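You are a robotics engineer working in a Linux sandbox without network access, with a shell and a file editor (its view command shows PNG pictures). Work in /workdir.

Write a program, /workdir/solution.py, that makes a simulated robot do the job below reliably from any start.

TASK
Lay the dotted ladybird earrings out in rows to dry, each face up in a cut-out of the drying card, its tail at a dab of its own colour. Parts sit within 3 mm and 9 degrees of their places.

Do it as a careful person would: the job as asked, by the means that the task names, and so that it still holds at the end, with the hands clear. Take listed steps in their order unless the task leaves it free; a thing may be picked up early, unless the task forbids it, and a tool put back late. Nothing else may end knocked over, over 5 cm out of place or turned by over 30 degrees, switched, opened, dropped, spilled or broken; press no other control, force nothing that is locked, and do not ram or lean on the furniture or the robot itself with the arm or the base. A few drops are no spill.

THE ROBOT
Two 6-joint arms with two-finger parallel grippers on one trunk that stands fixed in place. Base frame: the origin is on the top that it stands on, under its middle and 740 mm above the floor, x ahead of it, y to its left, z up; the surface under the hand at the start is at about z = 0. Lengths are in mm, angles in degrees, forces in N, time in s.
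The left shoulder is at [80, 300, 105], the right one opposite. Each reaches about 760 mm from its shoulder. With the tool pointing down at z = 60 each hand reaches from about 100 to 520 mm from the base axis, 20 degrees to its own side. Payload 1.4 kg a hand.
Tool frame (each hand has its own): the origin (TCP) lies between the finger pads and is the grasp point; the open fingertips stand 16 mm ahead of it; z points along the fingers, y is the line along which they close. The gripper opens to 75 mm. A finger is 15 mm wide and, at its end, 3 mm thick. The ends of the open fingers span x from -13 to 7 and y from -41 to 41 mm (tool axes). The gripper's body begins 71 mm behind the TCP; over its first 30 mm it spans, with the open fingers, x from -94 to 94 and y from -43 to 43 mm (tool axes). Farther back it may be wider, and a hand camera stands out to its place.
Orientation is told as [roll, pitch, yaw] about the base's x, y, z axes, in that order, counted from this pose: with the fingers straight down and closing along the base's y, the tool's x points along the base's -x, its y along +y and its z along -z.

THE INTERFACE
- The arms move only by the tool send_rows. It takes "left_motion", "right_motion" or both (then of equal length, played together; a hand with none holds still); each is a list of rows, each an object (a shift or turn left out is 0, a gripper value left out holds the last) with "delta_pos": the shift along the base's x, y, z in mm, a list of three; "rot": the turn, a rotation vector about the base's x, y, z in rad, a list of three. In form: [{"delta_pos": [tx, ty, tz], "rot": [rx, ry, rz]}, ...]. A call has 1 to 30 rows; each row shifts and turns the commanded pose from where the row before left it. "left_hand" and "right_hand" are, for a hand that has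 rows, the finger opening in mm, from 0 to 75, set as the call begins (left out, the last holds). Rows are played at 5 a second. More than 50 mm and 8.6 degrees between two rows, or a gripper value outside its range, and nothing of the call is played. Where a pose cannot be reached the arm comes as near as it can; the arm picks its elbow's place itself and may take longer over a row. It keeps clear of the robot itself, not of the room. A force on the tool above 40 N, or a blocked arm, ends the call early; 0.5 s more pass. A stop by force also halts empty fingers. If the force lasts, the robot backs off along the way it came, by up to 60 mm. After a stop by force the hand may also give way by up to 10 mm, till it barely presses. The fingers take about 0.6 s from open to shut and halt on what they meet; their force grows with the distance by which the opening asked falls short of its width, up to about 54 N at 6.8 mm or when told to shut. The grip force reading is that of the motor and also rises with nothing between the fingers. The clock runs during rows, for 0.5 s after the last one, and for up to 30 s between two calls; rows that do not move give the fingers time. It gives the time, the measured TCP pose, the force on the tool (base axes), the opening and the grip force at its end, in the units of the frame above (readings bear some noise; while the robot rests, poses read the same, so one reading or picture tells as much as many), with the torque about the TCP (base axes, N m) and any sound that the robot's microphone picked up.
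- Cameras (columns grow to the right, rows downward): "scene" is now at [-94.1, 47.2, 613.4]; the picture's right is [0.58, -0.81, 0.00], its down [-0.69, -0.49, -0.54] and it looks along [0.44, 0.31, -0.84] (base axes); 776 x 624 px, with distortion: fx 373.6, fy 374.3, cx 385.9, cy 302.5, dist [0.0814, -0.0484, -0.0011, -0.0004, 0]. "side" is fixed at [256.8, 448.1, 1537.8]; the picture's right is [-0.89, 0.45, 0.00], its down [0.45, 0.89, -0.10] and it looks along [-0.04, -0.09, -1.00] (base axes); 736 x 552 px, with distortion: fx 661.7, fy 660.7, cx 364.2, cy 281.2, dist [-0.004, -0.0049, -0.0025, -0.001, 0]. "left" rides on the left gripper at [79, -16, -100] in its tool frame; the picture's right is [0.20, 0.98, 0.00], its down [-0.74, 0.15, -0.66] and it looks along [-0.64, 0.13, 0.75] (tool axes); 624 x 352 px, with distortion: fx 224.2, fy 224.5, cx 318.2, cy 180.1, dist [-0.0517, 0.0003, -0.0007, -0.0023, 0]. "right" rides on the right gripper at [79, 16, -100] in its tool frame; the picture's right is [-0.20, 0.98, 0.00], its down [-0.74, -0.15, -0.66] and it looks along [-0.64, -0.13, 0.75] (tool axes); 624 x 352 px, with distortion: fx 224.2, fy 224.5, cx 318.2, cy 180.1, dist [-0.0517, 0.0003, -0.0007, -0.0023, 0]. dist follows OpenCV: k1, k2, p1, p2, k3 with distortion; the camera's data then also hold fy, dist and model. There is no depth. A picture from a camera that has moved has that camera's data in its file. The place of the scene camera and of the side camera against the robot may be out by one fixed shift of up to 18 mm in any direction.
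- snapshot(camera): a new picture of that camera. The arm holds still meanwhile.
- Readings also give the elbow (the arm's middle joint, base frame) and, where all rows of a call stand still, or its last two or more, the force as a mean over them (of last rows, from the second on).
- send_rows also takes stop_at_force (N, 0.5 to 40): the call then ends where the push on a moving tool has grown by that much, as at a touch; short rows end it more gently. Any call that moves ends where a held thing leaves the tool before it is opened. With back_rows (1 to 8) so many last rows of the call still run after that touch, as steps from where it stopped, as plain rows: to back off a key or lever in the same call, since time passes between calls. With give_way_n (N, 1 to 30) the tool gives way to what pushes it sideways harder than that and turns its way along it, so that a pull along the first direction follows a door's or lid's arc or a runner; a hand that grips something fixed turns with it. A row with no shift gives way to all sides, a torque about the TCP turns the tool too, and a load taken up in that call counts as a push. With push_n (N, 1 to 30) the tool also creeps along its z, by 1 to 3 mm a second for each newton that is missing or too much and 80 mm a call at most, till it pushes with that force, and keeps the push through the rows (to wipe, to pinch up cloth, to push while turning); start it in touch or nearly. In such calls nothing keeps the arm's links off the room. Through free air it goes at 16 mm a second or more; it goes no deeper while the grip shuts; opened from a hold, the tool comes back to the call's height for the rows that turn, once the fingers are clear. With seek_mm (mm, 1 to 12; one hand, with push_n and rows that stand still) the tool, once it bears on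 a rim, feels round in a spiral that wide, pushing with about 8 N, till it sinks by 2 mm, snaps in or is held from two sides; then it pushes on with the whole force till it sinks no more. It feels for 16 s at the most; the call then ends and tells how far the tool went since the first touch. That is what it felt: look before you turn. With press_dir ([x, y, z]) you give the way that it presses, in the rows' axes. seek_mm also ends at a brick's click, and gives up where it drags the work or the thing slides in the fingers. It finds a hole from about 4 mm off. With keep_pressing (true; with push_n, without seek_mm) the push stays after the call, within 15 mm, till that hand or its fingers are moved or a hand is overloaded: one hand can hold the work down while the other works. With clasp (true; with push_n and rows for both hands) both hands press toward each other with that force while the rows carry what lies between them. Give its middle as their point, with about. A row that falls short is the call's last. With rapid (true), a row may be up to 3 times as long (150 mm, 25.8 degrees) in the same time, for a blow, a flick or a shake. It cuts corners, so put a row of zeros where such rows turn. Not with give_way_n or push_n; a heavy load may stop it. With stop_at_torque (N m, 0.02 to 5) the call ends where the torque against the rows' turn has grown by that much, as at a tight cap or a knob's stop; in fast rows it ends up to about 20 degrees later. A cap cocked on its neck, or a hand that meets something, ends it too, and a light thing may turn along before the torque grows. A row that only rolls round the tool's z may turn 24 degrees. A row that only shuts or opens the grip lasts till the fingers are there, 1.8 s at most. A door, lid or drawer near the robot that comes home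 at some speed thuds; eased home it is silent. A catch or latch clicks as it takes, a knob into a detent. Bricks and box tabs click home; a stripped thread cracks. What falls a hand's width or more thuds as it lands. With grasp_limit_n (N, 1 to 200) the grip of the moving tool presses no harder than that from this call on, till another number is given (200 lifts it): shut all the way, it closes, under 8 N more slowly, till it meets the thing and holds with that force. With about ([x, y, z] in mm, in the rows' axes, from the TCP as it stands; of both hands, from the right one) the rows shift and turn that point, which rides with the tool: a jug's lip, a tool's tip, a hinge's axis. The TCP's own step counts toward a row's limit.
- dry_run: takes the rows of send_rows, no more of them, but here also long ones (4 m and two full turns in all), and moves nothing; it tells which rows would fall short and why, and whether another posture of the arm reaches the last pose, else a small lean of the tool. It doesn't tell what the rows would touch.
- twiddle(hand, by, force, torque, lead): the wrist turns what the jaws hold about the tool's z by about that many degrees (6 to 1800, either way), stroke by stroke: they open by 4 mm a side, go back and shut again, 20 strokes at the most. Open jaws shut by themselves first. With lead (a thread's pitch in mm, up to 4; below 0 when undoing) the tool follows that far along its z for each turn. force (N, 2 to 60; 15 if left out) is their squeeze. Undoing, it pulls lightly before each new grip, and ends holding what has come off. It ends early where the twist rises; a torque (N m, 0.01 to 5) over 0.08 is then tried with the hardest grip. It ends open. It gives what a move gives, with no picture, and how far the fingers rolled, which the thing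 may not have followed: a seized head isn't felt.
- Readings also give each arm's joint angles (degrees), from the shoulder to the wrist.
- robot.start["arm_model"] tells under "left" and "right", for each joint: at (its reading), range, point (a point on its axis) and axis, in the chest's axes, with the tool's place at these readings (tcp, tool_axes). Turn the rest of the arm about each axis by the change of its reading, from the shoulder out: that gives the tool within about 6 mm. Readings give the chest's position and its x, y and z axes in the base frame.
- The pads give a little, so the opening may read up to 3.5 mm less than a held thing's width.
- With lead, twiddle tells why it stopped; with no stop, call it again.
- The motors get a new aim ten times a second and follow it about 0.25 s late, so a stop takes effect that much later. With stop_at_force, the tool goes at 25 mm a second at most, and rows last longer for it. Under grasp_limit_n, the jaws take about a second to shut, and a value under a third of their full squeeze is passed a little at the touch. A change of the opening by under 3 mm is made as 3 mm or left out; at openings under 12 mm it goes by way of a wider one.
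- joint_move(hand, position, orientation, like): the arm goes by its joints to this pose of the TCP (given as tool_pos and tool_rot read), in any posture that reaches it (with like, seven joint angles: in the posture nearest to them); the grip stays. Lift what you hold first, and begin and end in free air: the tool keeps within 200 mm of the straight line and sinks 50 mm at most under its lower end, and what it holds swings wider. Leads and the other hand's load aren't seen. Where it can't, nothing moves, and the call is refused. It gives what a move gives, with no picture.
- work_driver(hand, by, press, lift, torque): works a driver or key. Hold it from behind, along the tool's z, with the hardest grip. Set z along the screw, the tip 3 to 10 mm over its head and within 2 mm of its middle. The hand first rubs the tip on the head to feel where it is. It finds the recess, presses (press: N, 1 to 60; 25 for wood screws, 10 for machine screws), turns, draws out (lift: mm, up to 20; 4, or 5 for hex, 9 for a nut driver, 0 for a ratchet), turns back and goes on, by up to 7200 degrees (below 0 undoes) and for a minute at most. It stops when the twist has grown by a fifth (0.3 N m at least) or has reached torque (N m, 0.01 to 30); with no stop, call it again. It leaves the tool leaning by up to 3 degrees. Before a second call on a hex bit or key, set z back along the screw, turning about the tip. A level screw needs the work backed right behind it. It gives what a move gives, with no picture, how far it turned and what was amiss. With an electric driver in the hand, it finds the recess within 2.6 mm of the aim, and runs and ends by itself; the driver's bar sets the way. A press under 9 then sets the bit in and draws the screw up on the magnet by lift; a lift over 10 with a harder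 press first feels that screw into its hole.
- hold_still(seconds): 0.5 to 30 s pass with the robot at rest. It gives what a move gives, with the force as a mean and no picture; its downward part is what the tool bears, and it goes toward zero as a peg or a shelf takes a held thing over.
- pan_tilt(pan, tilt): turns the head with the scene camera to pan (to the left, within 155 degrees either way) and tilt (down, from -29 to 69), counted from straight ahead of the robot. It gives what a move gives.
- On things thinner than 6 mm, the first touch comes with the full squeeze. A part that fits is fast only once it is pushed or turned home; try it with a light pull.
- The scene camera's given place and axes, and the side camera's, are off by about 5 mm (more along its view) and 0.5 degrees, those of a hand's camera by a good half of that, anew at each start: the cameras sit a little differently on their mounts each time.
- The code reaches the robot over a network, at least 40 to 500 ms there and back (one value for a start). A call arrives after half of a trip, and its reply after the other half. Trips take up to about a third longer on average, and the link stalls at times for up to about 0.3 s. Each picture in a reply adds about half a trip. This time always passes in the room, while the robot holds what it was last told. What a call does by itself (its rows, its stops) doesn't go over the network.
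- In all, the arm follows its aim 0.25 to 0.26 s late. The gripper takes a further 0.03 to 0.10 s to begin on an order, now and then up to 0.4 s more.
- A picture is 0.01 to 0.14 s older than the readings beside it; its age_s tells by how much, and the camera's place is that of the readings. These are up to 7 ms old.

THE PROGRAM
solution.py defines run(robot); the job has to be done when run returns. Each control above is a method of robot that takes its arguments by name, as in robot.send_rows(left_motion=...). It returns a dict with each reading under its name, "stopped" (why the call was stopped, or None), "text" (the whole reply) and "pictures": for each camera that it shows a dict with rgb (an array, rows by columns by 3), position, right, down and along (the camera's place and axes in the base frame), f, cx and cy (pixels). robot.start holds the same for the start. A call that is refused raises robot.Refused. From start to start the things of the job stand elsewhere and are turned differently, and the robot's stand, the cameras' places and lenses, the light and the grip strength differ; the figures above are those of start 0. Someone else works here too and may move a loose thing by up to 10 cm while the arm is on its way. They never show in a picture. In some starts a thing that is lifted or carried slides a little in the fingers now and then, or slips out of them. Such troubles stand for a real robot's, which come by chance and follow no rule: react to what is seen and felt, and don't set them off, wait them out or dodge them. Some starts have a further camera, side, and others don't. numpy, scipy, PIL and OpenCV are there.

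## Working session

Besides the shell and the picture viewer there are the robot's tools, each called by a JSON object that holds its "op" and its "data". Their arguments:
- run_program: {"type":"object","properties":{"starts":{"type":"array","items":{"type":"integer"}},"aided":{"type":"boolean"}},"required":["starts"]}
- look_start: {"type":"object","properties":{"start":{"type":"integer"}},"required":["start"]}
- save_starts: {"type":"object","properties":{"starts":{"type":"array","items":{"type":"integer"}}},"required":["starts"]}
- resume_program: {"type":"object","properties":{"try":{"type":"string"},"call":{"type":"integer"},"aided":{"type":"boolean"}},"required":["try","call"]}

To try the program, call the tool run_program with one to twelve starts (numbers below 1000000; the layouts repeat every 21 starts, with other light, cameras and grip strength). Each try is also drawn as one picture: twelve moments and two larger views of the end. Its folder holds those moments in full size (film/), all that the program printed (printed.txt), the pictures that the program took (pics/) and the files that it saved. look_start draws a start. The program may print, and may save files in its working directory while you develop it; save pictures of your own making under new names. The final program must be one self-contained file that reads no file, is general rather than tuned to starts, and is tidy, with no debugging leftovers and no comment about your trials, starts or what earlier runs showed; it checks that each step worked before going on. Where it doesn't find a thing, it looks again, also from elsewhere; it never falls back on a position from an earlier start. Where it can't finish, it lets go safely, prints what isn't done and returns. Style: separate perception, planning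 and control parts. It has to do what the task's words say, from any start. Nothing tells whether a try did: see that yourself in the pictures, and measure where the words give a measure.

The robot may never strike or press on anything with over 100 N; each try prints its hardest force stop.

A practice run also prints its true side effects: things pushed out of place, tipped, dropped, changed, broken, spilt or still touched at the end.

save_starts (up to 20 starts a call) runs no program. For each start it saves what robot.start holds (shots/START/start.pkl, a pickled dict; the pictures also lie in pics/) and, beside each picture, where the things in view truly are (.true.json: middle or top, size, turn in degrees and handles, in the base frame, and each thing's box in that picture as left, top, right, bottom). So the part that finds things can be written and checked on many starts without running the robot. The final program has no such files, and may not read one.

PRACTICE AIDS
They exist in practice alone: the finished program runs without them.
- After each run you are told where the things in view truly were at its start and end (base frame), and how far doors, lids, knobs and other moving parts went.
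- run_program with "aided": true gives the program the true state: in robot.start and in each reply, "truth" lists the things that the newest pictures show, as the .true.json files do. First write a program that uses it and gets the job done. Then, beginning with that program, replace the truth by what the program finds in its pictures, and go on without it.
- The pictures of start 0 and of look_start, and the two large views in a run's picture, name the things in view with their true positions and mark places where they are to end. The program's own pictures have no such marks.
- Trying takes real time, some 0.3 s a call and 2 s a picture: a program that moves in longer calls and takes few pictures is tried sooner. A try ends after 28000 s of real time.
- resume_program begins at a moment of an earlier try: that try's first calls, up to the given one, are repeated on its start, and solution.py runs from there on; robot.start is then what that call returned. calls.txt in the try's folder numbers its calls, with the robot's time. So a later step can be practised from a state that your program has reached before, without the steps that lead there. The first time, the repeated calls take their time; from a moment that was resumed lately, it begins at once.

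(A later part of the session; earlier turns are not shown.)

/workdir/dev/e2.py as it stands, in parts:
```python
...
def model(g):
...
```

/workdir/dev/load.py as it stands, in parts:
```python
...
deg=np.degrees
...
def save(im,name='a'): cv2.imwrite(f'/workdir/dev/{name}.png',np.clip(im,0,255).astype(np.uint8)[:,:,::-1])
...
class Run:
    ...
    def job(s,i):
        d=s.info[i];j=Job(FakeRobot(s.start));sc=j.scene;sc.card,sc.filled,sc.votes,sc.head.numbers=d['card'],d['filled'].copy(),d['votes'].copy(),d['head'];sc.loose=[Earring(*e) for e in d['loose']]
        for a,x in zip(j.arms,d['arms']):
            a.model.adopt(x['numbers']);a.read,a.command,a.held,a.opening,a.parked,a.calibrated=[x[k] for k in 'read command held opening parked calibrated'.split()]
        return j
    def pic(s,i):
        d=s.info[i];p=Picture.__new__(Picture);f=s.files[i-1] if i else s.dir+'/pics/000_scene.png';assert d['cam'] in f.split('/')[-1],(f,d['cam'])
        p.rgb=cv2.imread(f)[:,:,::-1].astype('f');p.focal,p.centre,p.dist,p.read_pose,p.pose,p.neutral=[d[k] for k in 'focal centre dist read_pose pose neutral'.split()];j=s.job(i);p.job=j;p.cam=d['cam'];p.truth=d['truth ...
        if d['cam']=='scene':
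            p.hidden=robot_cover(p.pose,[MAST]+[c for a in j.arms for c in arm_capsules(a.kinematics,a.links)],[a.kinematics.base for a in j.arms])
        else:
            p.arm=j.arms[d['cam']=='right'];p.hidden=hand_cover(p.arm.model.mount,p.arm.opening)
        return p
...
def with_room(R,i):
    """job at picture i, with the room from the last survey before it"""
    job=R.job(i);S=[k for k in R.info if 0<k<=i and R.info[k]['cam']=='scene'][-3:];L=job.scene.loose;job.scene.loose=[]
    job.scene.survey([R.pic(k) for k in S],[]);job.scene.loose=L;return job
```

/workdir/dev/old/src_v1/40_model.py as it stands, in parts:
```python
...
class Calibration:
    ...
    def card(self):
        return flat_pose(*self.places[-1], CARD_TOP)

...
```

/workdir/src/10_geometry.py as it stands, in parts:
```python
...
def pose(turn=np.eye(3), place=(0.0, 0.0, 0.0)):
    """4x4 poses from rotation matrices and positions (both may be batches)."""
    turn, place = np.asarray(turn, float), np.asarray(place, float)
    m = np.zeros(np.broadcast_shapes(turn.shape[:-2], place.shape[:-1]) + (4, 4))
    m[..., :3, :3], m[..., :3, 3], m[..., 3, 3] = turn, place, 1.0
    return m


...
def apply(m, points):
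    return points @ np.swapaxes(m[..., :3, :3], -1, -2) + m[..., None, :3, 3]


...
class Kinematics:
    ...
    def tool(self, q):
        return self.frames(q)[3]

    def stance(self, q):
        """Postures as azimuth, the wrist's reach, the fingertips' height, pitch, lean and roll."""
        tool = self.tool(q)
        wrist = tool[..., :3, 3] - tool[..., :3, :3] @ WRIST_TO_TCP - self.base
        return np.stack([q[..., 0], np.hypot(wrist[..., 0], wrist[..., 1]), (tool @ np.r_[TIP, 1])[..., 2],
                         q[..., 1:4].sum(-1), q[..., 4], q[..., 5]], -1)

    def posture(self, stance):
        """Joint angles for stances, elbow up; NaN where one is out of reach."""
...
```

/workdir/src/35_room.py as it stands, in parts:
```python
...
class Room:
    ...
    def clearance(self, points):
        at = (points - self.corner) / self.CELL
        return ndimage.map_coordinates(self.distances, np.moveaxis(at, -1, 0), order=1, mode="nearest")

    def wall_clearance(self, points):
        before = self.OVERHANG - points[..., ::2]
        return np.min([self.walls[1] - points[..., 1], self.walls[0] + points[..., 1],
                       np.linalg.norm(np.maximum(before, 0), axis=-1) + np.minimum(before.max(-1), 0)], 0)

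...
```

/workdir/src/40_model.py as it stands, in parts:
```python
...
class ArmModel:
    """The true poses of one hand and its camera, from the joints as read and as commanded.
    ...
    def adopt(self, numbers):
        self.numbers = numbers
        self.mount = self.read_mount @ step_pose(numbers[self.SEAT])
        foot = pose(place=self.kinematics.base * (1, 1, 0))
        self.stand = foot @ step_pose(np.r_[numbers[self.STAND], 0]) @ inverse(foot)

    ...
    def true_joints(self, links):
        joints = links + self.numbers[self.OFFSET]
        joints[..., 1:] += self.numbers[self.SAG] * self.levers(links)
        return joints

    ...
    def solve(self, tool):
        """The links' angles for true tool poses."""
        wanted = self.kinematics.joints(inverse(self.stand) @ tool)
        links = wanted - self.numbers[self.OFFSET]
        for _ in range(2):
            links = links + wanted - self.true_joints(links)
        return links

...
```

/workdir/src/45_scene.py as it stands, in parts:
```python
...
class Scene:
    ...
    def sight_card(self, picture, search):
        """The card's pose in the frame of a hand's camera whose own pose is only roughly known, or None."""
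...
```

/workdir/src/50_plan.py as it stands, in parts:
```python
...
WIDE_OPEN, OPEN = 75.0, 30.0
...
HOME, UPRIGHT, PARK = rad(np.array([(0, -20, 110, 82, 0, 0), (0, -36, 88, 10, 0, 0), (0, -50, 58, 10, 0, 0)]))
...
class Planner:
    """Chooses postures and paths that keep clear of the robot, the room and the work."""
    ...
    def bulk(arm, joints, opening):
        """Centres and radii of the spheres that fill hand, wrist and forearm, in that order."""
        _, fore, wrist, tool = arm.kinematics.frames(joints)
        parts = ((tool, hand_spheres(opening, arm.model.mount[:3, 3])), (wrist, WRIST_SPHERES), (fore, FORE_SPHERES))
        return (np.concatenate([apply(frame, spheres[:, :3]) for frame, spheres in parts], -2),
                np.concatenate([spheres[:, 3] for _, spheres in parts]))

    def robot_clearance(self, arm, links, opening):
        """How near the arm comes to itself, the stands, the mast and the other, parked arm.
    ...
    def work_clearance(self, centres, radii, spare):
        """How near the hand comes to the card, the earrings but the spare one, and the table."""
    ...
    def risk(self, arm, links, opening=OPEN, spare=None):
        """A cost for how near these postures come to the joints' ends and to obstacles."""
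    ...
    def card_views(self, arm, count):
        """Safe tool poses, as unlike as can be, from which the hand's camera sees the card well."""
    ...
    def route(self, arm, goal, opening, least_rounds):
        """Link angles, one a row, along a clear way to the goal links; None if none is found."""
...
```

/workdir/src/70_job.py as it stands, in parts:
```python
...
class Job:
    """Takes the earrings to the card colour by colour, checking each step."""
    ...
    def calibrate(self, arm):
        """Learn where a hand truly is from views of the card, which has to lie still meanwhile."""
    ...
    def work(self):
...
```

```bash
cd /workdir; cat dev/load.py dev/ed.py; ls runs/023_start32 runs/023_start32/pics | head -40
```

```text
import glob,pickle,json,sys,time
for f in sorted(glob.glob('/workdir/src/[0-8]*.py')): exec(compile(open(f).read(),f,'exec'))
np.set_printoptions(suppress=True,linewidth=190,precision=2)
deg=np.degrees
def start_of(s): return pickle.load(open(f'/workdir/shots/{s}/start.pkl','rb'))
def truth_of(s):
    th={}
    for f in glob.glob(f'/workdir/shots/{s}/pics/*.true.json'):
        for t in json.load(open(f))['things']: th[(t['name'],tuple(t['centre']))]=t
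    return list(th.values())
def save(im,name='a'): cv2.imwrite(f'/workdir/dev/{name}.png',np.clip(im,0,255).astype(np.uint8)[:,:,::-1])
def grid(ims,n):
    ims=list(ims)
    while len(ims)%n: ims.append(ims[0]*0)
    return np.vstack([np.hstack(ims[i:i+n]) for i in range(0,len(ims),n)])
def draw_fit(p,seen,size=200,txt='',mm=32):
    c=apply(seen,np.array([[9,0,3.]]));at=p.pixels(c)[0];r=mm*p.focal[0]/c[0,2];k=size/(2*r)
    M=np.array([[k,0,size/2-k*at[0]],[0,k,size/2-k*at[1]]]);im=np.ascontiguousarray(np.clip(cv2.warpAffine(p.rgb,M,(size,size),flags=cv2.INTER_CUBIC),0,255).astype(np.uint8))
    for P,col in((np.array([(x,s*y,8.5) for x,y,_,_ in MARKS[:3] for s in(-1,1)]),(0,255,255)),(HOOK,(0,80,255)),(np.array([[8.4,0,7.]]),(255,0,255))):
        for u in p.pixels(apply(seen,P))*k+M[:,2]:cv2.circle(im,tuple(int(v) for v in u*16),16,col,-1,cv2.LINE_AA,4)
    for i,t in enumerate(txt.split('\n')):cv2.putText(im,t,(2,11+12*i),0,.38,(255,255,0))
    return im
def log_of(run): return pickle.load(open(glob.glob(f'/workdir/runs/{run}/log.pkl')[0] if glob.glob(f'/workdir/runs/{run}/log.pkl') else glob.glob(f'/workdir/runs/{run}*/log.pkl')[0],'rb'))
def pic_of(l):
    p=Picture.__new__(Picture);p.rgb=l[3].astype('f');p.focal,p.centre,p.dist,p.read_pose,p.pose=l[4:9];p.tool,p.mount,p.opening,p.tag=l[9],l[10],l[11],l[2];return p
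class FakeRobot:
    def __init__(s,st): s.start=st
class Run:
    def __init__(s,name):
        s.dir=(glob.glob(f'/workdir/runs/{name}') or sorted(glob.glob(f'/workdir/runs/{name}*')))[0];s.log=pickle.load(open(s.dir+'/log.pkl','rb'));s.start=s.log[0][1]
        s.files=sorted((f for f in glob.glob(s.dir+'/pics/*.png') if not f.split('/')[-1].startswith('000_')),key=lambda f:int(f.split('/')[-1].split('_')[0]))
        s.info={l[1]:l[2] for l in s.log if l[0]=='pic'};s.trace=open(s.dir+'/trace.txt').read().split('\n')
    def job(s,i):
        d=s.info[i];j=Job(FakeRobot(s.start));sc=j.scene;sc.card,sc.filled,sc.votes,sc.head.numbers=d['card'],d['filled'].copy(),d['votes'].copy(),d['head'];sc.loose=[Earring(*e) for e in d['loose']]
        for a,x in zip(j.arms,d['arms']):
            a.model.adopt(x['numbers']);a.read,a.command,a.held,a.opening,a.parked,a.calibrated=[x[k] for k in 'read command held opening parked calibrated'.split()]
        return j
    def pic(s,i):
        d=s.info[i];p=Picture.__new__(Picture);f=s.files[i-1] if i else s.dir+'/pics/000_scene.png';assert d['cam'] in f.split('/')[-1],(f,d['cam'])
        p.rgb=cv2.imread(f)[:,:,::-1].astype('f');p.focal,p.centre,p.dist,p.read_pose,p.pose,p.neutral=[d[k] for k in 'focal centre dist read_pose pose neutral'.split()];j=s.job(i);p.job=j;p.cam=d['cam'];p.truth=d['truth'];p.i=i
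        if d['cam']=='scene':
            p.hidden=robot_cover(p.pose,[MAST]+[c for a in j.arms for c in arm_capsules(a.kinematics,a.links)],[a.kinematics.base for a in j.arms])
        else:
            p.arm=j.arms[d['cam']=='right'];p.hidden=hand_cover(p.arm.model.mount,p.arm.opening)
        return p
    def at(s,word): return [(int(l[6:].split()[0]),l) for l in s.trace if word in l and l[5:6]=='p']
def label(im,t):
    im=np.ascontiguousarray(np.clip(im,0,255).astype(np.uint8));cv2.putText(im,str(t),(3,14),0,.5,(255,255,0));return im
def true_card(T):
    c=[t for t in T or [] if 'card' in t['name']];return flat_pose(*c[0]['centre'][:2],rad(c[0]['yaw']+90),CARD_TOP) if c else None
def true_ears(T):
    return [(flat_pose(*t['centre'][:2],rad(t['yaw']+90),t['centre'][2]-5)@pose(place=(-11,0,0)),COLOURS.index(t['name'].split()[0]),t) for t in T or [] if 'lady' in t['name']]
def set_pic(o):
    p=Picture.__new__(Picture);p.rgb=o['rgb'].astype('f');p.focal,p.centre,p.dist=o['lens'];p.pose,p.read_pose,p.neutral=o['pose'],o['read_pose'],o['neutral'];p.hidden=hand_cover(o['mount'],o['opening']);return p
def load_sets(pat='*'): return [o for f in sorted(glob.glob(f'/workdir/dev/sets/{pat}.pkl')) for o in pickle.load(open(f,'rb'))]
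def with_room(R,i):
    """job at picture i, with the room from the last survey before it"""
    job=R.job(i);S=[k for k in R.info if 0<k<=i and R.info[k]['cam']=='scene'][-3:];L=job.scene.loose;job.scene.loose=[]
    job.scene.survey([R.pic(k) for k in S],[]);job.scene.loose=L;return job
def edit(p,pairs):
    p='/workdir/src/'+p;s=open(p).read()
    for a,b in pairs:
        if isinstance(a,tuple):
            i=s.index(a[0]);j=s.index(a[1],i) if a[1] else len(s);s=s[:i]+b+s[j:]
        else:
            assert s.count(a)==1,(p,a,s.count(a));s=s.replace(a,b)
    open(p,'w').write(s)
runs/023_start32:
calls.txt
film
film.png
log.pkl
pics
printed.txt
solution.py
trace.txt

runs/023_start32/pics:
000_left.json
000_left.png
000_right.json
000_right.png
000_scene.json
000_scene.png
000_side.json
000_side.png
014_scene.json
014_scene.png
016_scene.json
016_scene.png
018_scene.json
018_scene.png
026_left.json
026_left.png
029_left.json
029_left.png
033_left.json
033_left.png
036_left.json
036_left.png
040_left.json
040_left.png
043_left.json
043_left.png
047_left.json
047_left.png
050_left.json
```

View /workdir/runs/023_start32/film.png

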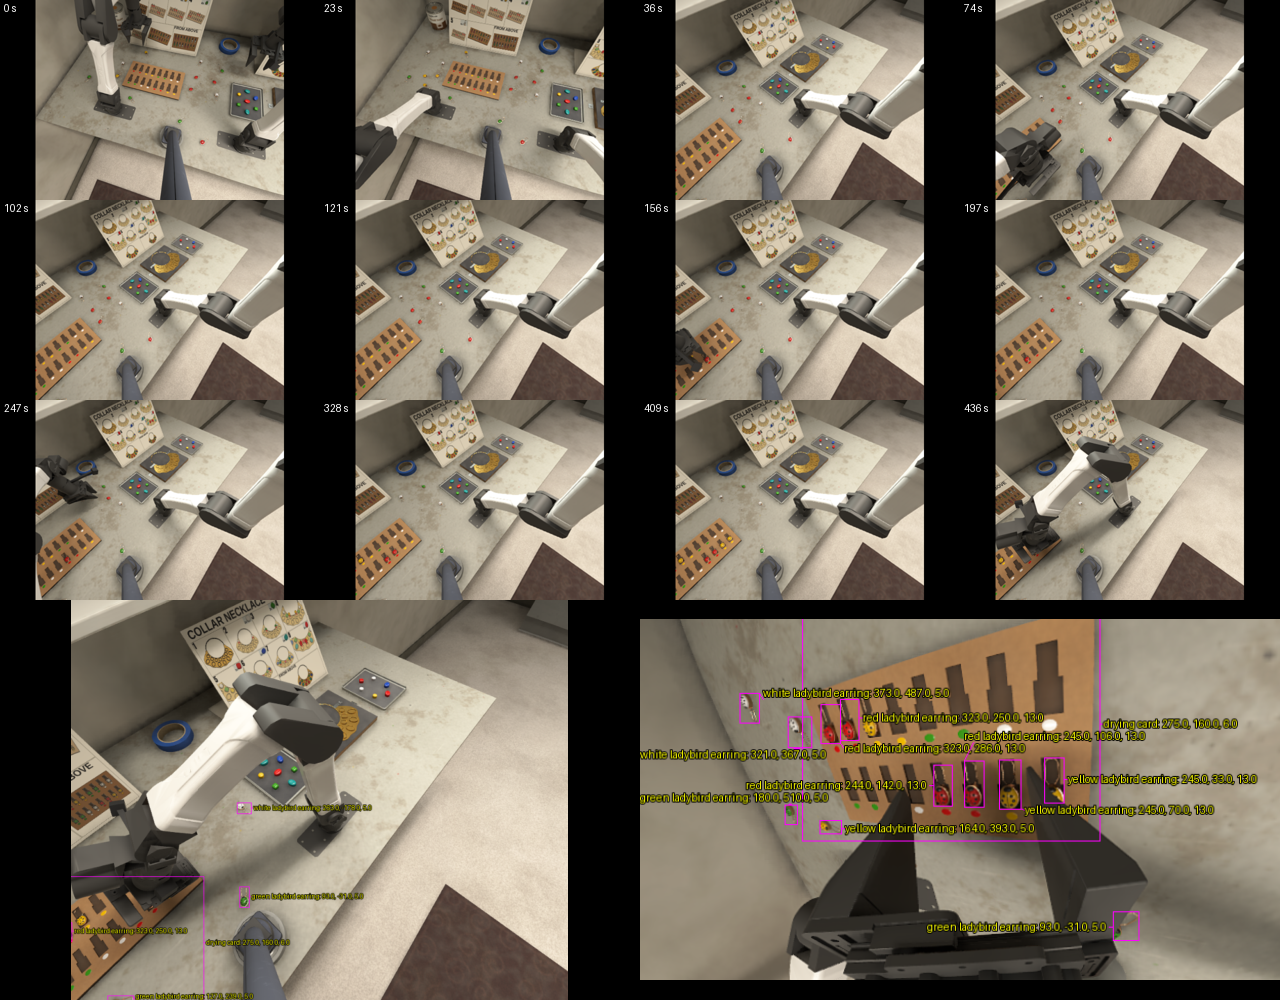

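```bash
cd /workdir; cat > dev/k1.py <<'E'
exec(open('/workdir/dev/load.py').read())
R=Run('023_start32')
p=R.pic(78); job=with_room(R,78); arm=job.arms[1]; sc=job.scene
print('links',deg(arm.links),'tool',arm.tool[:3,3])
print('risk now',job.planner.risk(arm,np.array([arm.links,HOME]),OPEN))
seen=sc.sight_card(p,True)
print('seen', None if seen is None else (p.pose@seen)[:3,3], sc.card[:3,3])
if seen is not None:
    print(arm.model.calibrate([(arm.read,arm.command,seen)],sc.card))
    print((arm.model.numbers-ArmModel.USUAL)/ArmModel.SPREAD)
    print('risk after',job.planner.risk(arm,np.array([arm.links,HOME]),OPEN))
for L in (arm.links,HOME):
    c,r=job.planner.bulk(arm,arm.model.true_joints(L[None]),OPEN); c=apply(arm.model.stand,c)
    print('room',(sc.room.clearance(c)-r).min(),'wall',(sc.room.wall_clearance(c)-r).min(),'robot',job.planner.robot_clearance(arm,L[None],OPEN),'work',job.planner.work_clearance(c,r,None))
im=sc.room.top.rgb*128; im[sc.room.taken]*=(1,.6,.6); save(np.rot90(im.transpose(0,1,2),1)[:, ::1])
E
python3 dev/k1.py
```

```text
links [  68.22    8.88  111.45   34.67    8.92 -110.12] tool [274.49  57.23  84.06]
risk now [0.5  2.64]
seen [281.66 143.85  -1.76] [271.31 151.65  10.3 ]
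[0.04]
[ 0.54 -0.1   0.14 -1.22  0.06 -0.4   0.   -0.   -0.   -0.01 -0.   -0.   -0.04  0.04 -0.06 -0.   -0.   -0.54 -0.9  -0.29  0.09 -0.16  0.25 -0.01  0.16  0.06 -0.06 -0.17]
risk after [0.5 5.9]
room 144.13395284780768 wall 196.1835658560523 robot [126.63] work [78.44]
room 36.7173075791727 wall 128.44245246655942 robot [55.44] work [167.36]
```

View /workdir/dev/a.png

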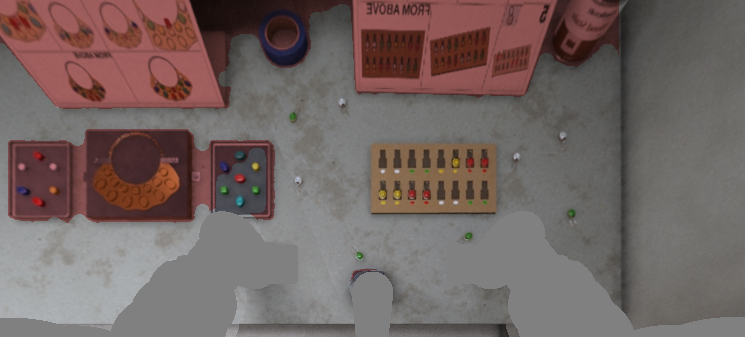

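```bash
cd /workdir; cat >> dev/k1.py <<'E'
pl=job.planner
for lr in (0,3,6):
    r=pl.route(arm,HOME,OPEN,lr); print(lr, None if r is None else len(r))
kin=arm.kinematics
first,last=kin.stance(np.array([arm.links,HOME])); print(first,last)
best=np.linspace(first,last,4)[1:3].clip(pl.VIA_LEAST,pl.VIA_MOST)
corners=np.vstack([first,best,last]); st=np.linspace(corners[:-1],corners[1:],11,axis=1)[:,1:].reshape(-1,6); P=kin.posture(st)
print(np.c_[deg(P),pl.risk(arm,P,OPEN)])
print(deg(kin.low),deg(kin.high))
E
python3 dev/k1.py; tail -8 runs/023_start32/calls.txt | cut -c1-300; grep -n "cal\b" runs/023_start32/trace.txt | cut -c1-80
```

```text
links [  68.22    8.88  111.45   34.67    8.92 -110.12] tool [274.49  57.23  84.06]
risk now [0.5  2.64]
seen [281.66 143.85  -1.76] [271.31 151.65  10.3 ]
[0.04]
[ 0.54 -0.1   0.14 -1.22  0.06 -0.4   0.   -0.   -0.   -0.01 -0.   -0.   -0.04  0.04 -0.06 -0.   -0.   -0.54 -0.9  -0.29  0.09 -0.16  0.25 -0.01  0.16  0.06 -0.06 -0.17]
risk after [0.5 5.9]
room 144.13395284780768 wall 196.1835658560523 robot [126.63] work [78.44]
room 36.7173075791727 wall 128.44245246655942 robot [55.44] work [167.36]
0 30
3 30
6 30
[  1.19 333.79  76.03   2.71   0.16  -1.92] [  0.   185.01 153.21   3.     0.     0.  ]
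[[  65.95    7.67  111.65   36.24    8.62 -106.44    0.  ]
 [  63.68    6.47  111.82   37.84    8.33 -102.77    0.  ]
 [  61.4     5.29  111.96   39.44    8.03  -99.1     0.  ]
 [  59.13    4.13  112.06   41.07    7.73  -95.43    0.  ]
 [  56.85    2.99  112.14   42.7     7.43  -91.76    0.  ]
 [  54.58    1.87  112.19   44.34    7.14  -88.09    0.  ]
 [  52.31    0.77  112.21   45.99    6.84  -84.42    0.  ]
 [  50.03   -0.32  112.21   47.64    6.54  -80.75    0.  ]
 [  47.76   -1.38  112.18   49.3     6.24  -77.08    0.  ]
 [  45.48   -2.43  112.14   50.95    5.95  -73.41    0.  ]
 [  43.21   -3.45  112.08   52.6     5.65  -69.74    0.  ]
 [  40.93   -4.46  112.01   54.25    5.35  -66.07    0.  ]
 [  38.66   -5.45  111.92   55.89    5.05  -62.4     0.  ]
 [  36.39   -6.42  111.82   57.53    4.76  -58.73    0.  ]
 [  34.11   -7.37  111.71   59.15    4.46  -55.06    0.  ]
 [  31.84   -8.3   111.6    60.76    4.16  -51.39    0.  ]
 [  29.56   -9.22  111.48   62.37    3.87  -47.72    0.  ]
 [  27.29  -10.12  111.36   63.96    3.57  -44.05    0.14]
 [  25.02  -11.01  111.24   65.53    3.27  -40.38    0.17]
 [  22.74  -11.88  111.11   67.1     2.97  -36.71    0.03]
 [  20.47  -12.74  110.99   68.65    2.68  -33.03    0.  ]
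 [  18.19  -13.58  110.87   70.18    2.38  -29.36    0.  ]
 [  15.92  -14.42  110.75   71.7     2.08  -25.69    0.  ]
 [  13.64  -15.24  110.63   73.21    1.78  -22.02    0.  ]
 [  11.37  -16.06  110.52   74.71    1.49  -18.35    0.  ]
 [   9.1   -16.86  110.41   76.19    1.19  -14.68    0.  ]
 [   6.82  -17.66  110.3    77.66    0.89  -11.01    0.  ]
 [   4.55  -18.45  110.2    79.12    0.59   -7.34    0.6 ]
 [   2.27  -19.23  110.1    80.56    0.3    -3.67    2.7 ]
 [   0.    -20.    110.     82.      0.      0.      5.9 ]]
[-148.  -88.    2.  -88.  -88. -118.] [173. 118. 175.  88.  88. 118.]
254 416.6 s pan_tilt
255 416.8 s snapshot
256 422.4 s joint_move
257 427.7 s send_rows
258 427.9 s dry_run
259 434.6 s send_rows
260 435.9 s send_rows
261 436.0 s snapshot
5:  49 p 14    90s   cal [0.94 0.93 0.44 0.62 0.42 0.4  0.84 0.49 1.05 0.89 0.42
```

```bash
cd /workdir; cat > dev/k2.py <<'E'
exec(open('/workdir/dev/load.py').read())
R=Run('023_start32')
for l in R.log:
    if l[0]=='move' and l[1]>=256:
        print(l[1],{k:v for k,v in l[2].items() if k.startswith('right') or k=='stopped'},deg(l[3][1]))
p=R.pic(78); job=with_room(R,78); arm=job.arms[1]; sc=job.scene; pl=job.planner
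print(R.info[78]['arms'][1])
import copy as C
read,cmd=arm.read,arm.command
for seed in range(4):
    pl.rng=np.random.default_rng(seed); arm.model.adopt(ArmModel.USUAL); arm.read=arm.command=HOME; pl.failures=[]
    T=pl.card_views(arm,11); L=arm.model.solve(T)
    print(seed,len(T),pl.risk(arm,L,WIDE_OPEN))
    print([pl.route(arm,l,WIDE_OPEN,0) is not None for l in L])
print(deg(L))
E
python3 dev/k2.py
```

```text
257 {'stopped': None, 'right_tool_pos': [224.0, -300.7, 166.0], 'right_tool_rot': [-0.3, -7.6, 0.8], 'right_ft_force': [0.0, 0.2, -2.2], 'right_ft_torque': [-0.05, -0.06, 0.02], 'right_opening': 30.7, 'right_finger_force': 0.1, 'right_joint angles': [0.2, -19.9, 0.0, 110.7, 81.6, 90.3, -0.5], 'right_elbow': [-10.0, -300.2, 353.0], "right joints allow a turn about the tool's z of": [130.0, -130.0]} [  0. -36.  88.  10.   0.   0.]
259 {'stopped': None, 'right_tool_pos': [275.2, 58.4, 89.0], 'right_tool_rot': [-21.1, 16.1, 173.2], 'right_ft_force': [-0.8, -7.4, -0.6], 'right_ft_torque': [-0.07, 0.15, 0.02], 'right_opening': 74.9, 'right_finger_force': 0.0, 'right_joint angles': [68.2, 8.8, 0.0, 111.7, 34.7, 99.0, -109.9], 'right_elbow': [82.1, -244.0, 366.0], "right joints allow a turn about the tool's z of": [240.0, 0.0]} [  0.02 -20.14 109.96  81.9   -0.01   0.05]
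260 {'stopped': None, 'right_tool_pos': [276.2, 59.1, 89.6], 'right_tool_rot': [-21.2, 16.2, 173.3], 'right_ft_force': [-1.2, -2.8, -0.3], 'right_ft_torque': [0.03, 0.04, 0.02], 'right_opening': 74.9, 'right_finger_force': 0.1, 'right_joint angles': [68.1, 8.8, 0.0, 111.7, 34.5, 99.0, -110.3], 'right_elbow': [83.0, -244.0, 366.1], "right joints allow a turn about the tool's z of": [240.0, 0.0]} [  68.71    9.8   110.87   33.49    9.83 -110.73]
{'read': array([ 1.19,  0.15,  1.95,  0.6 ,  0.16, -1.92]), 'command': array([ 1.19,  0.15,  1.95,  0.6 ,  0.16, -1.92]), 'numbers': array([0.  , 0.  , 0.  , 0.  , 0.  , 0.  , 0.45, 0.07, 0.09, 0.16, 0.12, 0.11, 0.  , 0.  , 0.  , 0.  , 0.  , 0.  , 0.  , 0.  , 0.  , 0.  , 0.  , 0.  , 0.  , 0.  , 0.  , 0.  ]), 'held': None, 'opening': 74.9, 'parked': False, 'calibrated': False}
0 11 [0.   0.   0.   0.   0.   0.15 0.02 0.   0.   0.   0.  ]
[True, True, True, True, True, True, True, True, True, True, True]
1 11 [0.   0.   0.   0.   0.   0.   0.   0.   0.36 0.53 0.59]
[True, True, True, True, True, True, True, True, True, True, True]
2 11 [0.06 0.   0.   0.29 0.   0.   0.   0.   0.   0.   0.  ]
[True, True, True, True, True, True, True, True, True, True, True]
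3 11 [0.   0.19 0.   0.   0.   0.   0.   0.93 0.21 0.   0.05]
[True, True, True, True, True, True, True, True, True, True, True]
[[  67.07   13.57   95.97   63.53   16.37 -106.73]
 [  70.54   51.07   44.     79.32   15.58  -99.87]
 [  63.67   14.55   93.86   60.61  -19.66  -66.98]
 [  74.12   42.62   52.79   75.72    5.3   -47.56]
 [  75.86   16.37   94.38   63.7    20.66   -7.31]
 [  55.98   35.32   67.44   56.07  -14.84   26.3 ]
 [  67.37    8.26  104.19   46.95    1.8    50.24]
 [  72.62   50.09   32.87   72.13   12.96   67.79]
 [  48.21   36.88   60.21   74.38  -21.48   77.38]
 [  72.86   11.38  107.82   38.83  -15.77  100.85]
 [  74.4    32.14   72.16   63.46   24.02  108.7 ]]
```

```bash
cd /workdir; cat runs/023_start32/pics/026_left.json; cat > dev/replay.py <<'E'
exec(open('/workdir/dev/load.py').read())
class Done(BaseException): pass
class Replay:
    class Refused(Exception): pass
    def __init__(s,R):
        s.R,s.start=R,R.start; s.moves=[l[2] for l in R.log if l[0]=='move']; s.m=0; s.p=0; s.call=0
        s.dry={int(l[:4]):l.split('REPLY dry_run ')[1] for l in R.trace if 'REPLY dry_run' in l}
    def send_rows(s,**k):
        s.call+=1
        if s.m>=len(s.moves): raise Done
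        s.m+=1; return dict(s.moves[s.m-1],text='')
    def snapshot(s,camera):
        s.call+=1
        if s.p>=len(s.R.files): raise Done
        f=s.R.files[s.p]; s.p+=1; assert camera in f.split('/')[-1],(camera,f)
        d=json.load(open(f[:-4]+'.json')); d['rgb']=cv2.imread(f)[:,:,::-1]; return dict(pictures={camera:d})
    def dry_run(s,**k): s.call+=1; return dict(text=s.dry.get(s.call,''))
    def pan_tilt(s,**k): s.call+=1; return {}
    joint_move=pan_tilt
E
cat > dev/k3.py <<'E'
exec(open('/workdir/dev/replay.py').read())
R=Run('023_start32'); rb=Replay(R); job=Job(rb)
_c=ArmModel.calibrate
def c(self,views,card,tips=None):
    r=_c(self,views,card,tips)
    if rb.p>=78:
        print(rb.call,r,(self.numbers-self.USUAL)/self.SPREAD, views[-1][2]); arm=job.arms[1]; print(job.planner.risk(arm,np.array([arm.links,HOME])), arm.lag, job.planner.failures)
        print(job.planner.route(arm,HOME,OPEN,0) is not None); raise Done
    return r
ArmModel.calibrate=c
try: job.work()
except Done: print('done',rb.call,rb.p)
E
time python3 dev/k3.py
```

```text
{"position": [234.6, -38.6, 188.8], "right": [-0.9722, 0.2338, 0.0159], "down": [0.1911, 0.752, 0.6308], "along": [0.1355, 0.6163, -0.7757], "f": 224.2, "cx": 318.2, "cy": 180.1, "fy": 224.5, "dist": [-0.0517, 0.0003, -0.0007, -0.0023, 0], "model": "radial", "age_s": 0.046}261 [0.04] [ 0.54 -0.1   0.14 -1.22  0.06 -0.4   0.   -0.   -0.   -0.01 -0.   -0.   -0.04  0.04 -0.06 -0.   -0.   -0.54 -0.9  -0.29  0.09 -0.16  0.25 -0.01  0.16  0.06 -0.06 -0.17] [[ -0.16  -0.89  -0.43 -47.92]
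 [ -0.91  -0.04   0.41 -47.86]
 [ -0.38   0.46  -0.8  232.38]
 [  0.     0.     0.     1.  ]]
[0.5 5.9] [[-0.01 -0.02 -0.02 -0.02 -0.01 -0.01]
 [ 0.01  0.02  0.01  0.01  0.01  0.01]] []
True
done 261 78
real	0m27.479s
user	0m28.332s
sys	0m0.907s
```

```bash
cd /workdir; cat > dev/k3.py <<'E'
exec(open('/workdir/dev/replay.py').read())
R=Run('023_start32'); rb=Replay(R); job=Job(rb)
_r=Planner.route; n=[0]
def r(self,arm,goal,opening,lr):
    out=_r(self,arm,goal,opening,lr)
    if rb.p>=78:
        print(rb.call,deg(goal),self.risk(arm,np.array([arm.links,goal]),opening),None if out is None else (len(out),np.isfinite(out).all())); n[0]+=1
        if n[0]>45: raise Done
    return out
Planner.route=r
try: job.work()
except Done: print('done',rb.call,rb.p)
E
time python3 dev/k3.py
```

```text
261 [68.95   nan   nan   nan   nan   nan] [0.5 inf] None
261 [68.95   nan   nan   nan   nan   nan] [0.5 inf] None
261 [68.95   nan   nan   nan   nan   nan] [0.5 inf] None
261 [ 67.92  23.02  83.09  75.07   0.19 -90.61] [nan nan] None
261 [ 67.92  23.02  83.09  75.07   0.19 -90.61] [nan nan] None
261 [ 67.92  23.02  83.09  75.07   0.19 -90.61] [nan nan] None
261 [ 54.54  41.13  59.92  54.46  -9.57 -55.53] [nan nan] None
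261 [ 54.54  41.13  59.92  54.46  -9.57 -55.53] [nan nan] None
261 [ 54.54  41.13  59.92  54.46  -9.57 -55.53] [nan nan] None
261 [ 69.12  34.1   72.59  80.53  24.3  -30.33] [nan nan] None
261 [ 69.12  34.1   72.59  80.53  24.3  -30.33] [nan nan] None
261 [ 69.12  34.1   72.59  80.53  24.3  -30.33] [nan nan] None
261 [ 67.03   6.75 107.65  46.11   9.89 -19.81] [nan nan] None
261 [ 67.03   6.75 107.65  46.11   9.89 -19.81] [nan nan] None
261 [ 67.03   6.75 107.65  46.11   9.89 -19.81] [nan nan] None
261 [ 70.68  47.11  43.85  88.61 -16.81   7.02] [nan inf] None
261 [ 70.68  47.11  43.85  88.61 -16.81   7.02] [nan inf] None
261 [ 70.68  47.11  43.85  88.61 -16.81   7.02] [nan inf] None
261 [58.84 23.69 87.08 42.52  5.18 56.31] [nan nan] None
261 [58.84 23.69 87.08 42.52  5.18 56.31] [nan nan] None
261 [58.84 23.69 87.08 42.52  5.18 56.31] [nan nan] None
261 [ 52.19  44.43  54.53  78.19 -26.45  58.08] [nan nan] None
261 [ 52.19  44.43  54.53  78.19 -26.45  58.08] [nan nan] None
261 [ 52.19  44.43  54.53  78.19 -26.45  58.08] [nan nan] None
261 [ 76.09  26.35  80.26  62.22  15.4  100.37] [nan nan] None
261 [ 76.09  26.35  80.26  62.22  15.4  100.37] [nan nan] None
261 [ 76.09  26.35  80.26  62.22  15.4  100.37] [nan nan] None
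261 [ 61.27  53.52  38.77  78.1   -7.72 111.69] [nan nan] None
261 [ 61.27  53.52  38.77  78.1   -7.72 111.69] [nan nan] None
261 [ 61.27  53.52  38.77  78.1   -7.72 111.69] [nan nan] None
261 [  0. -20. 110.  82.   0.   0.] [nan nan] None
261 [  0. -20. 110.  82.   0.   0.] [nan nan] None
261 [  0. -20. 110.  82.   0.   0.] [nan nan] None
261 [  0. -20. 110.  82.   0.   0.] [nan nan] None
261 [  0. -20. 110.  82.   0.   0.] [nan nan] None
261 [  0. -20. 110.  82.   0.   0.] [nan nan] None
261 [  0. -20. 110.  82.   0.   0.] [nan nan] None
261 [  0. -20. 110.  82.   0.   0.] [nan nan] None
261 [  0. -20. 110.  82.   0.   0.] [nan nan] None
261 [  0. -20. 110.  82.   0.   0.] [nan nan] None
261 [  0. -20. 110.  82.   0.   0.] [nan nan] None
261 [  0. -20. 110.  82.   0.   0.] [nan nan] None
261 [  0. -20. 110.  82.   0.   0.] [nan nan] None
261 [  0. -20. 110.  82.   0.   0.] [nan nan] None
261 [  0. -20. 110.  82.   0.   0.] [nan nan] None
261 [  0. -20. 110.  82.   0.   0.] [nan nan] None
done 261 78
real	0m27.239s
user	0m28.243s
sys	0m0.953s
```

```bash
cd /workdir; for s in 30 38 34 63; do echo == $s; grep -B5 "doesn't come to its" runs/023_start$s/trace.txt | cut -c1-200; done; echo; for s in 30 37; do echo == $s; grep -B5 "didn't close" runs/023_start$s/trace.txt | cut -c1-200; done; echo; for s in 38 29; do echo == $s; grep -B3 "has been moved" runs/023_start$s/trace.txt | cut -c1-200; done; grep -B8 -A6 "was blocked" runs/023_start23/trace.txt | cut -c1-250
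```

```text
== 30
 669 p195  1315s   find_earring -> True white(341 166 0 -93°)c h0 0.2s
 669 p195  1315s   pick left white(341 166 0 -93°) h1 (4 -1 17 167°)
 671 p195  1320s    settle 0 [-0.26 -0.02 -0.28 -0.16 -0.29  0.05] [-0.26 -0.02 -0.28 -0.16 -0.29  0.05]
 677 p197  1329s   seat left white(341 166 0 -93°) h1 10
 711 p213  1373s    settle 14 [-1.44 -0.98 -0.73 -0.36  0.69  0.17] [ 0.92  0.24 -0.29 -0.01 -0.16  0.18]
 711 p213  1373s    ! seat Setback("the earring doesn't come to its cut-out")
== 38
 368 p108   725s   find_earring -> True green(289 547 0 83°)c h0 0.3s
 368 p108   725s   pick left green(289 547 0 83°) h1 (0 0 17 26°)
 371 p108   731s    settle 1 [-2.03 -1.96 -0.7  -0.04 -0.   -0.28] [-1.23 -1.29  0.61  0.55 -0.89  0.14]
 377 p110   741s   seat left green(289 547 0 83°) h1 4
 411 p126   786s    settle 14 [-0.23 -0.16 -1.7   0.17 -0.49 -0.08] [-1.39  0.04 -1.42  0.17 -0.11  0.01]
 411 p126   786s    ! seat Setback("the earring doesn't come to its cut-out")
== 34
 391 p111   645s   find_earring -> True green(93 87 0 176°)c h0 0.2s
 391 p111   645s   pick left green(93 87 0 176°) h1 (0 0 16 180°)
 398 p111   655s    settle 5 [ 0.26  1.39 -3.79  0.37 -0.13  0.06] [-0.17  1.84  0.62  1.    0.49 -0.31]
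 404 p113   664s   seat left green(93 87 0 176°) h1 9
 439 p129   699s    settle 14 [ 0.47 -2.45 -0.95 -0.21  0.47 -0.41] [ 1.34  0.78 -0.48  1.92  1.23 -0.34]
 439 p129   699s    ! seat Setback("the earring doesn't come to its cut-out")
--
 696 p211  1088s   find_earring -> True white(383 43 0 -16°)c h0 0.3s
 696 p211  1088s   pick left white(383 43 0 -16°) h1 (0 0 17 180°)
 698 p211  1091s    settle 0 [ 0.53  0.51 -0.17 -0.01 -0.1   0.41] [ 0.53  0.51 -0.17 -0.01 -0.1   0.41]
 704 p213  1099s   seat left white(383 43 0 -16°) h1 10
 738 p229  1132s    settle 14 [-0.58 -0.68 -1.85 -0.23  0.69  0.27] [ 1.68  1.04 -1.02  0.72  0.34 -0.5 ]
 738 p229  1132s    ! seat Setback("the earring doesn't come to its cut-out")
== 63
 420 p118   612s   find_earring -> True green(99 601 0 -113°)c h0 0.3s
 420 p118   612s   pick left green(99 601 0 -113°) h1 (0 -0 17 -13°)
 422 p118   616s    settle 0 [ 1.1  -0.25 -0.85  0.05 -0.01 -0.4 ] [ 1.1  -0.25 -0.85  0.05 -0.01 -0.4 ]
 428 p120   624s   seat left green(99 601 0 -113°) h1 9
 462 p136   652s    settle 14 [-0.12  0.86 -1.73 -0.1  -0.48  0.22] [ 1.18  0.69 -0.13 -0.61 -2.38  0.05]
 462 p136   652s    ! seat Setback("the earring doesn't come to its cut-out")

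== 30
 177 p 51   364s    find_earring -> True red(197 -51 0 -3°)c h0 0.2s
 177 p 51   364s   transfer -> T[left g(13,-10) cost 11.3 slot 13 spot False] 0.4s
 180 p 52   371s   find_earring -> True red(197 -52 0 -4°)c h0 0.3s
 180 p 52   371s   pick left red(197 -52 0 -4°) h1 (0 0 17 -167°)
 183 p 52   377s    settle 1 [ 0.12  3.27 -1.13  0.21  0.06 -0.23] [ 0.86  0.22 -0.56 -0.57  0.27  0.23]
 188 p 53   385s    ! pick Setback("the fingers didn't close on the earring")
--
 482 p146   921s    find_earring -> True green(438 -52 0 -12°)c h0 0.3s
 482 p146   921s   transfer -> T[left g(-0,-38) cost 12.4 slot None spot (160 80 0 -24°)] 0.4s
 486 p147   934s   find_earring -> True green(431 -51 0 -13°)c h0 0.2s
 486 p147   934s   pick left green(431 -51 0 -13°) h1 (-6 0 16 180°)
 488 p147   939s    settle 0 [0.69 1.18 0.26 0.08 0.01 0.26] [0.69 1.18 0.26 0.08 0.01 0.26]
 493 p148   948s    ! pick Setback("the fingers didn't close on the earring")
--
 521 p155  1018s   find_earring -> True green(446 -50 0 -15°)c h0 0.4s
 521 p155  1018s   transfer -> T[left g(13,-38) cost 15.4 slot None spot (160 80 0 -48°)] 0.6s
 525 p156  1028s   find_earring -> True green(448 -54 0 -20°)c h0 0.2s
 525 p156  1028s   pick left green(448 -54 0 -20°) h1 (-6 -1 16 -167°)
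 527 p156  1033s    settle 0 [-0.85  0.27  0.96  0.08  0.14 -0.27] [-0.85  0.27  0.96  0.08  0.14 -0.27]
 532 p157  1041s    ! pick Setback("the fingers didn't close on the earring")
== 37
 173 p 51   264s   transfer -> T[right g(-0,-10) cost 3.0 slot 15 spot False] 0.2s
 176 p 52   270s   find_earring -> True yellow(166 165 0 65°)c h0 0.2s
 176 p 52   270s   pick right yellow(166 165 0 65°) h1 (0 0 17 180°)
 180 p 52   276s    settle 2 [-2.33 -0.72 -2.49 -0.14  0.6  -0.15] [ 1.39  0.19  2.71  0.04 -0.18 -0.18]
 186 p 53   283s    settle 0 [-0.74 -0.34  2.25  0.05 -0.13  0.02] [-0.74 -0.34  2.25  0.05 -0.13  0.02]
 190 p 54   287s    ! pick Setback("the fingers didn't close on the earring")

== 38
 516 p152   997s   pick left green(359 323 0 -96°) h2 (-5 0 17 -0°)
 519 p152  1004s    settle 1 [-0.2  -2.23  1.27 -0.86 -0.37  0.11] [ 0.46 -0.16  0.66 -0.44 -0.14 -0.13]
 525 p154  1014s   seat left green(359 323 0 -96°) h2 5
 528 p155  1020s    ! seat Setback('the card has been moved')
--
 567 p163  1114s    settle 0 [ 1.19 -0.32 -1.73  0.04 -0.09 -0.26] [ 1.19 -0.32 -1.73  0.04 -0.09 -0.26]
 573 p165  1124s   seat left green(182 460 0 -24°) h4 5
 582 p168  1140s    settle 1 [-0.07  1.74  1.27  0.33 -0.15  0.13] [ 0.09 -0.29  1.21 -0.49 -0.28  0.09]
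 585 p169  1146s    ! seat Setback('the card has been moved')
--
 681 p195  1339s    settle 0 [-0.68 -1.09 -2.9  -0.3  -0.03  0.08] [-0.68 -1.09 -2.9  -0.3  -0.03  0.08]
 687 p197  1349s   seat left white(220 461 0 -24°) h2 7
 696 p200  1365s    settle 1 [ 0.44  0.17  0.19  0.17 -0.36  0.09] [ 0.01  0.    0.04  0.11 -0.25  0.08]
 699 p201  1371s    ! seat Setback('the card has been moved')
--
 721 p207  1427s   pick left white(491 29 0 19°) h1 (-5 -1 17 13°)
 726 p207  1436s    settle 3 [ 0.4  -0.74  5.32 -0.6  -0.02 -0.01] [ 0.1   0.25 -1.96 -0.45  0.25 -0.56]
 732 p209  1446s   seat left white(491 29 0 19°) h1 6
 736 p210  1458s    ! seat Setback('the card has been moved')
--
 770 p218  1540s   pick left white(362 339 0 -70°) h3 (-5 0 17 -0°)
 772 p218  1545s    settle 0 [-0.74  0.64  1.27  0.44  0.15 -0.01] [-0.74  0.64  1.27  0.44  0.15 -0.01]
 778 p220  1555s   seat left white(362 339 0 -70°) h3 6
 782 p221  1566s    ! seat Setback('the card has been moved')
--
 819 p229  1654s   pick left white(200 461 0 -24°) h5 (-5 0 17 -0°)
 821 p229  1659s    settle 0 [-0.08 -0.19 -0.29 -0.02 -0.19 -0.09] [-0.08 -0.19 -0.29 -0.02 -0.19 -0.09]
 827 p231  1669s   seat left white(200 461 0 -24°) h5 6
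 831 p232  1680s    ! seat Setback('the card has been moved')
== 29
 605 p191  1134s   pick right white(411 -188 0 -30°) h1 (0 -0 17 -26°)
 607 p191  1139s    settle 0 [ 0.41  0.75  0.64 -0.02 -0.06  0.04] [ 0.41  0.75  0.64 -0.02 -0.06  0.04]
 613 p193  1148s   seat right white(411 -188 0 -30°) h1 6
 619 p195  1159s    ! seat Setback('the card has been moved')
 424 p129   712s    is_seated -> True slot 14 par 0.00 0.00 [[-0.4  -0.1  12.97 -0.71]]
 424 p129   712s  lay_out 2
 424 p129   712s   inspect green(-28 108 0 0°) h0
 427 p130   719s    find_earring -> True green(-28 106 0 110°)c h0 0.3s
 427 p130   719s   transfer -> T[left g(-0,20) cost 1.7 slot 8 spot False] 0.2s
 430 p131   724s   find_earring -> True green(-29 107 0 111°)c h0 0.2s
 430 p131   724s   pick left green(-29 107 0 111°) h1 (1 0 17 180°)
 436 p131   734s    settle 4 [ 1.06 -3.52 -0.21 -1.12 -0.17  0.15] [ 0.53 -1.27  0.4  -0.66  0.04  0.09]
 437 p131   736s    REPLY send_rows ('stopped in row 7 (left hand): the arm was blocked (hand on something outside); the commanded pose is now the measured one', ['left_ft_force: [0.4, 0.3, 1.3]', 'left_finger_force: 0.0', 'right_ft_force: [-0.1, 0.6
 441 p133   742s   seat left green(-29 107 0 111°) h1 8
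 454 p138   762s    settle 3 [-1.21  0.6   1.4   0.28  0.23 -0.1 ] [-0.02 -0.14  0.68  0.14 -0.17 -0.12]
 457 p139   767s    is_seated -> True slot 8 par 0.00 0.00 [[ 0.27  0.09 14.13 -0.11]]
 457 p139   767s   inspect green(305 408 0 0°) h0
 460 p140   774s    find_earring -> True green(304 407 0 167°)c h0 0.2s
 460 p140   774s   transfer -> T[left g(180,20) cost 6.2 slot 9 spot False] 0.1s
```

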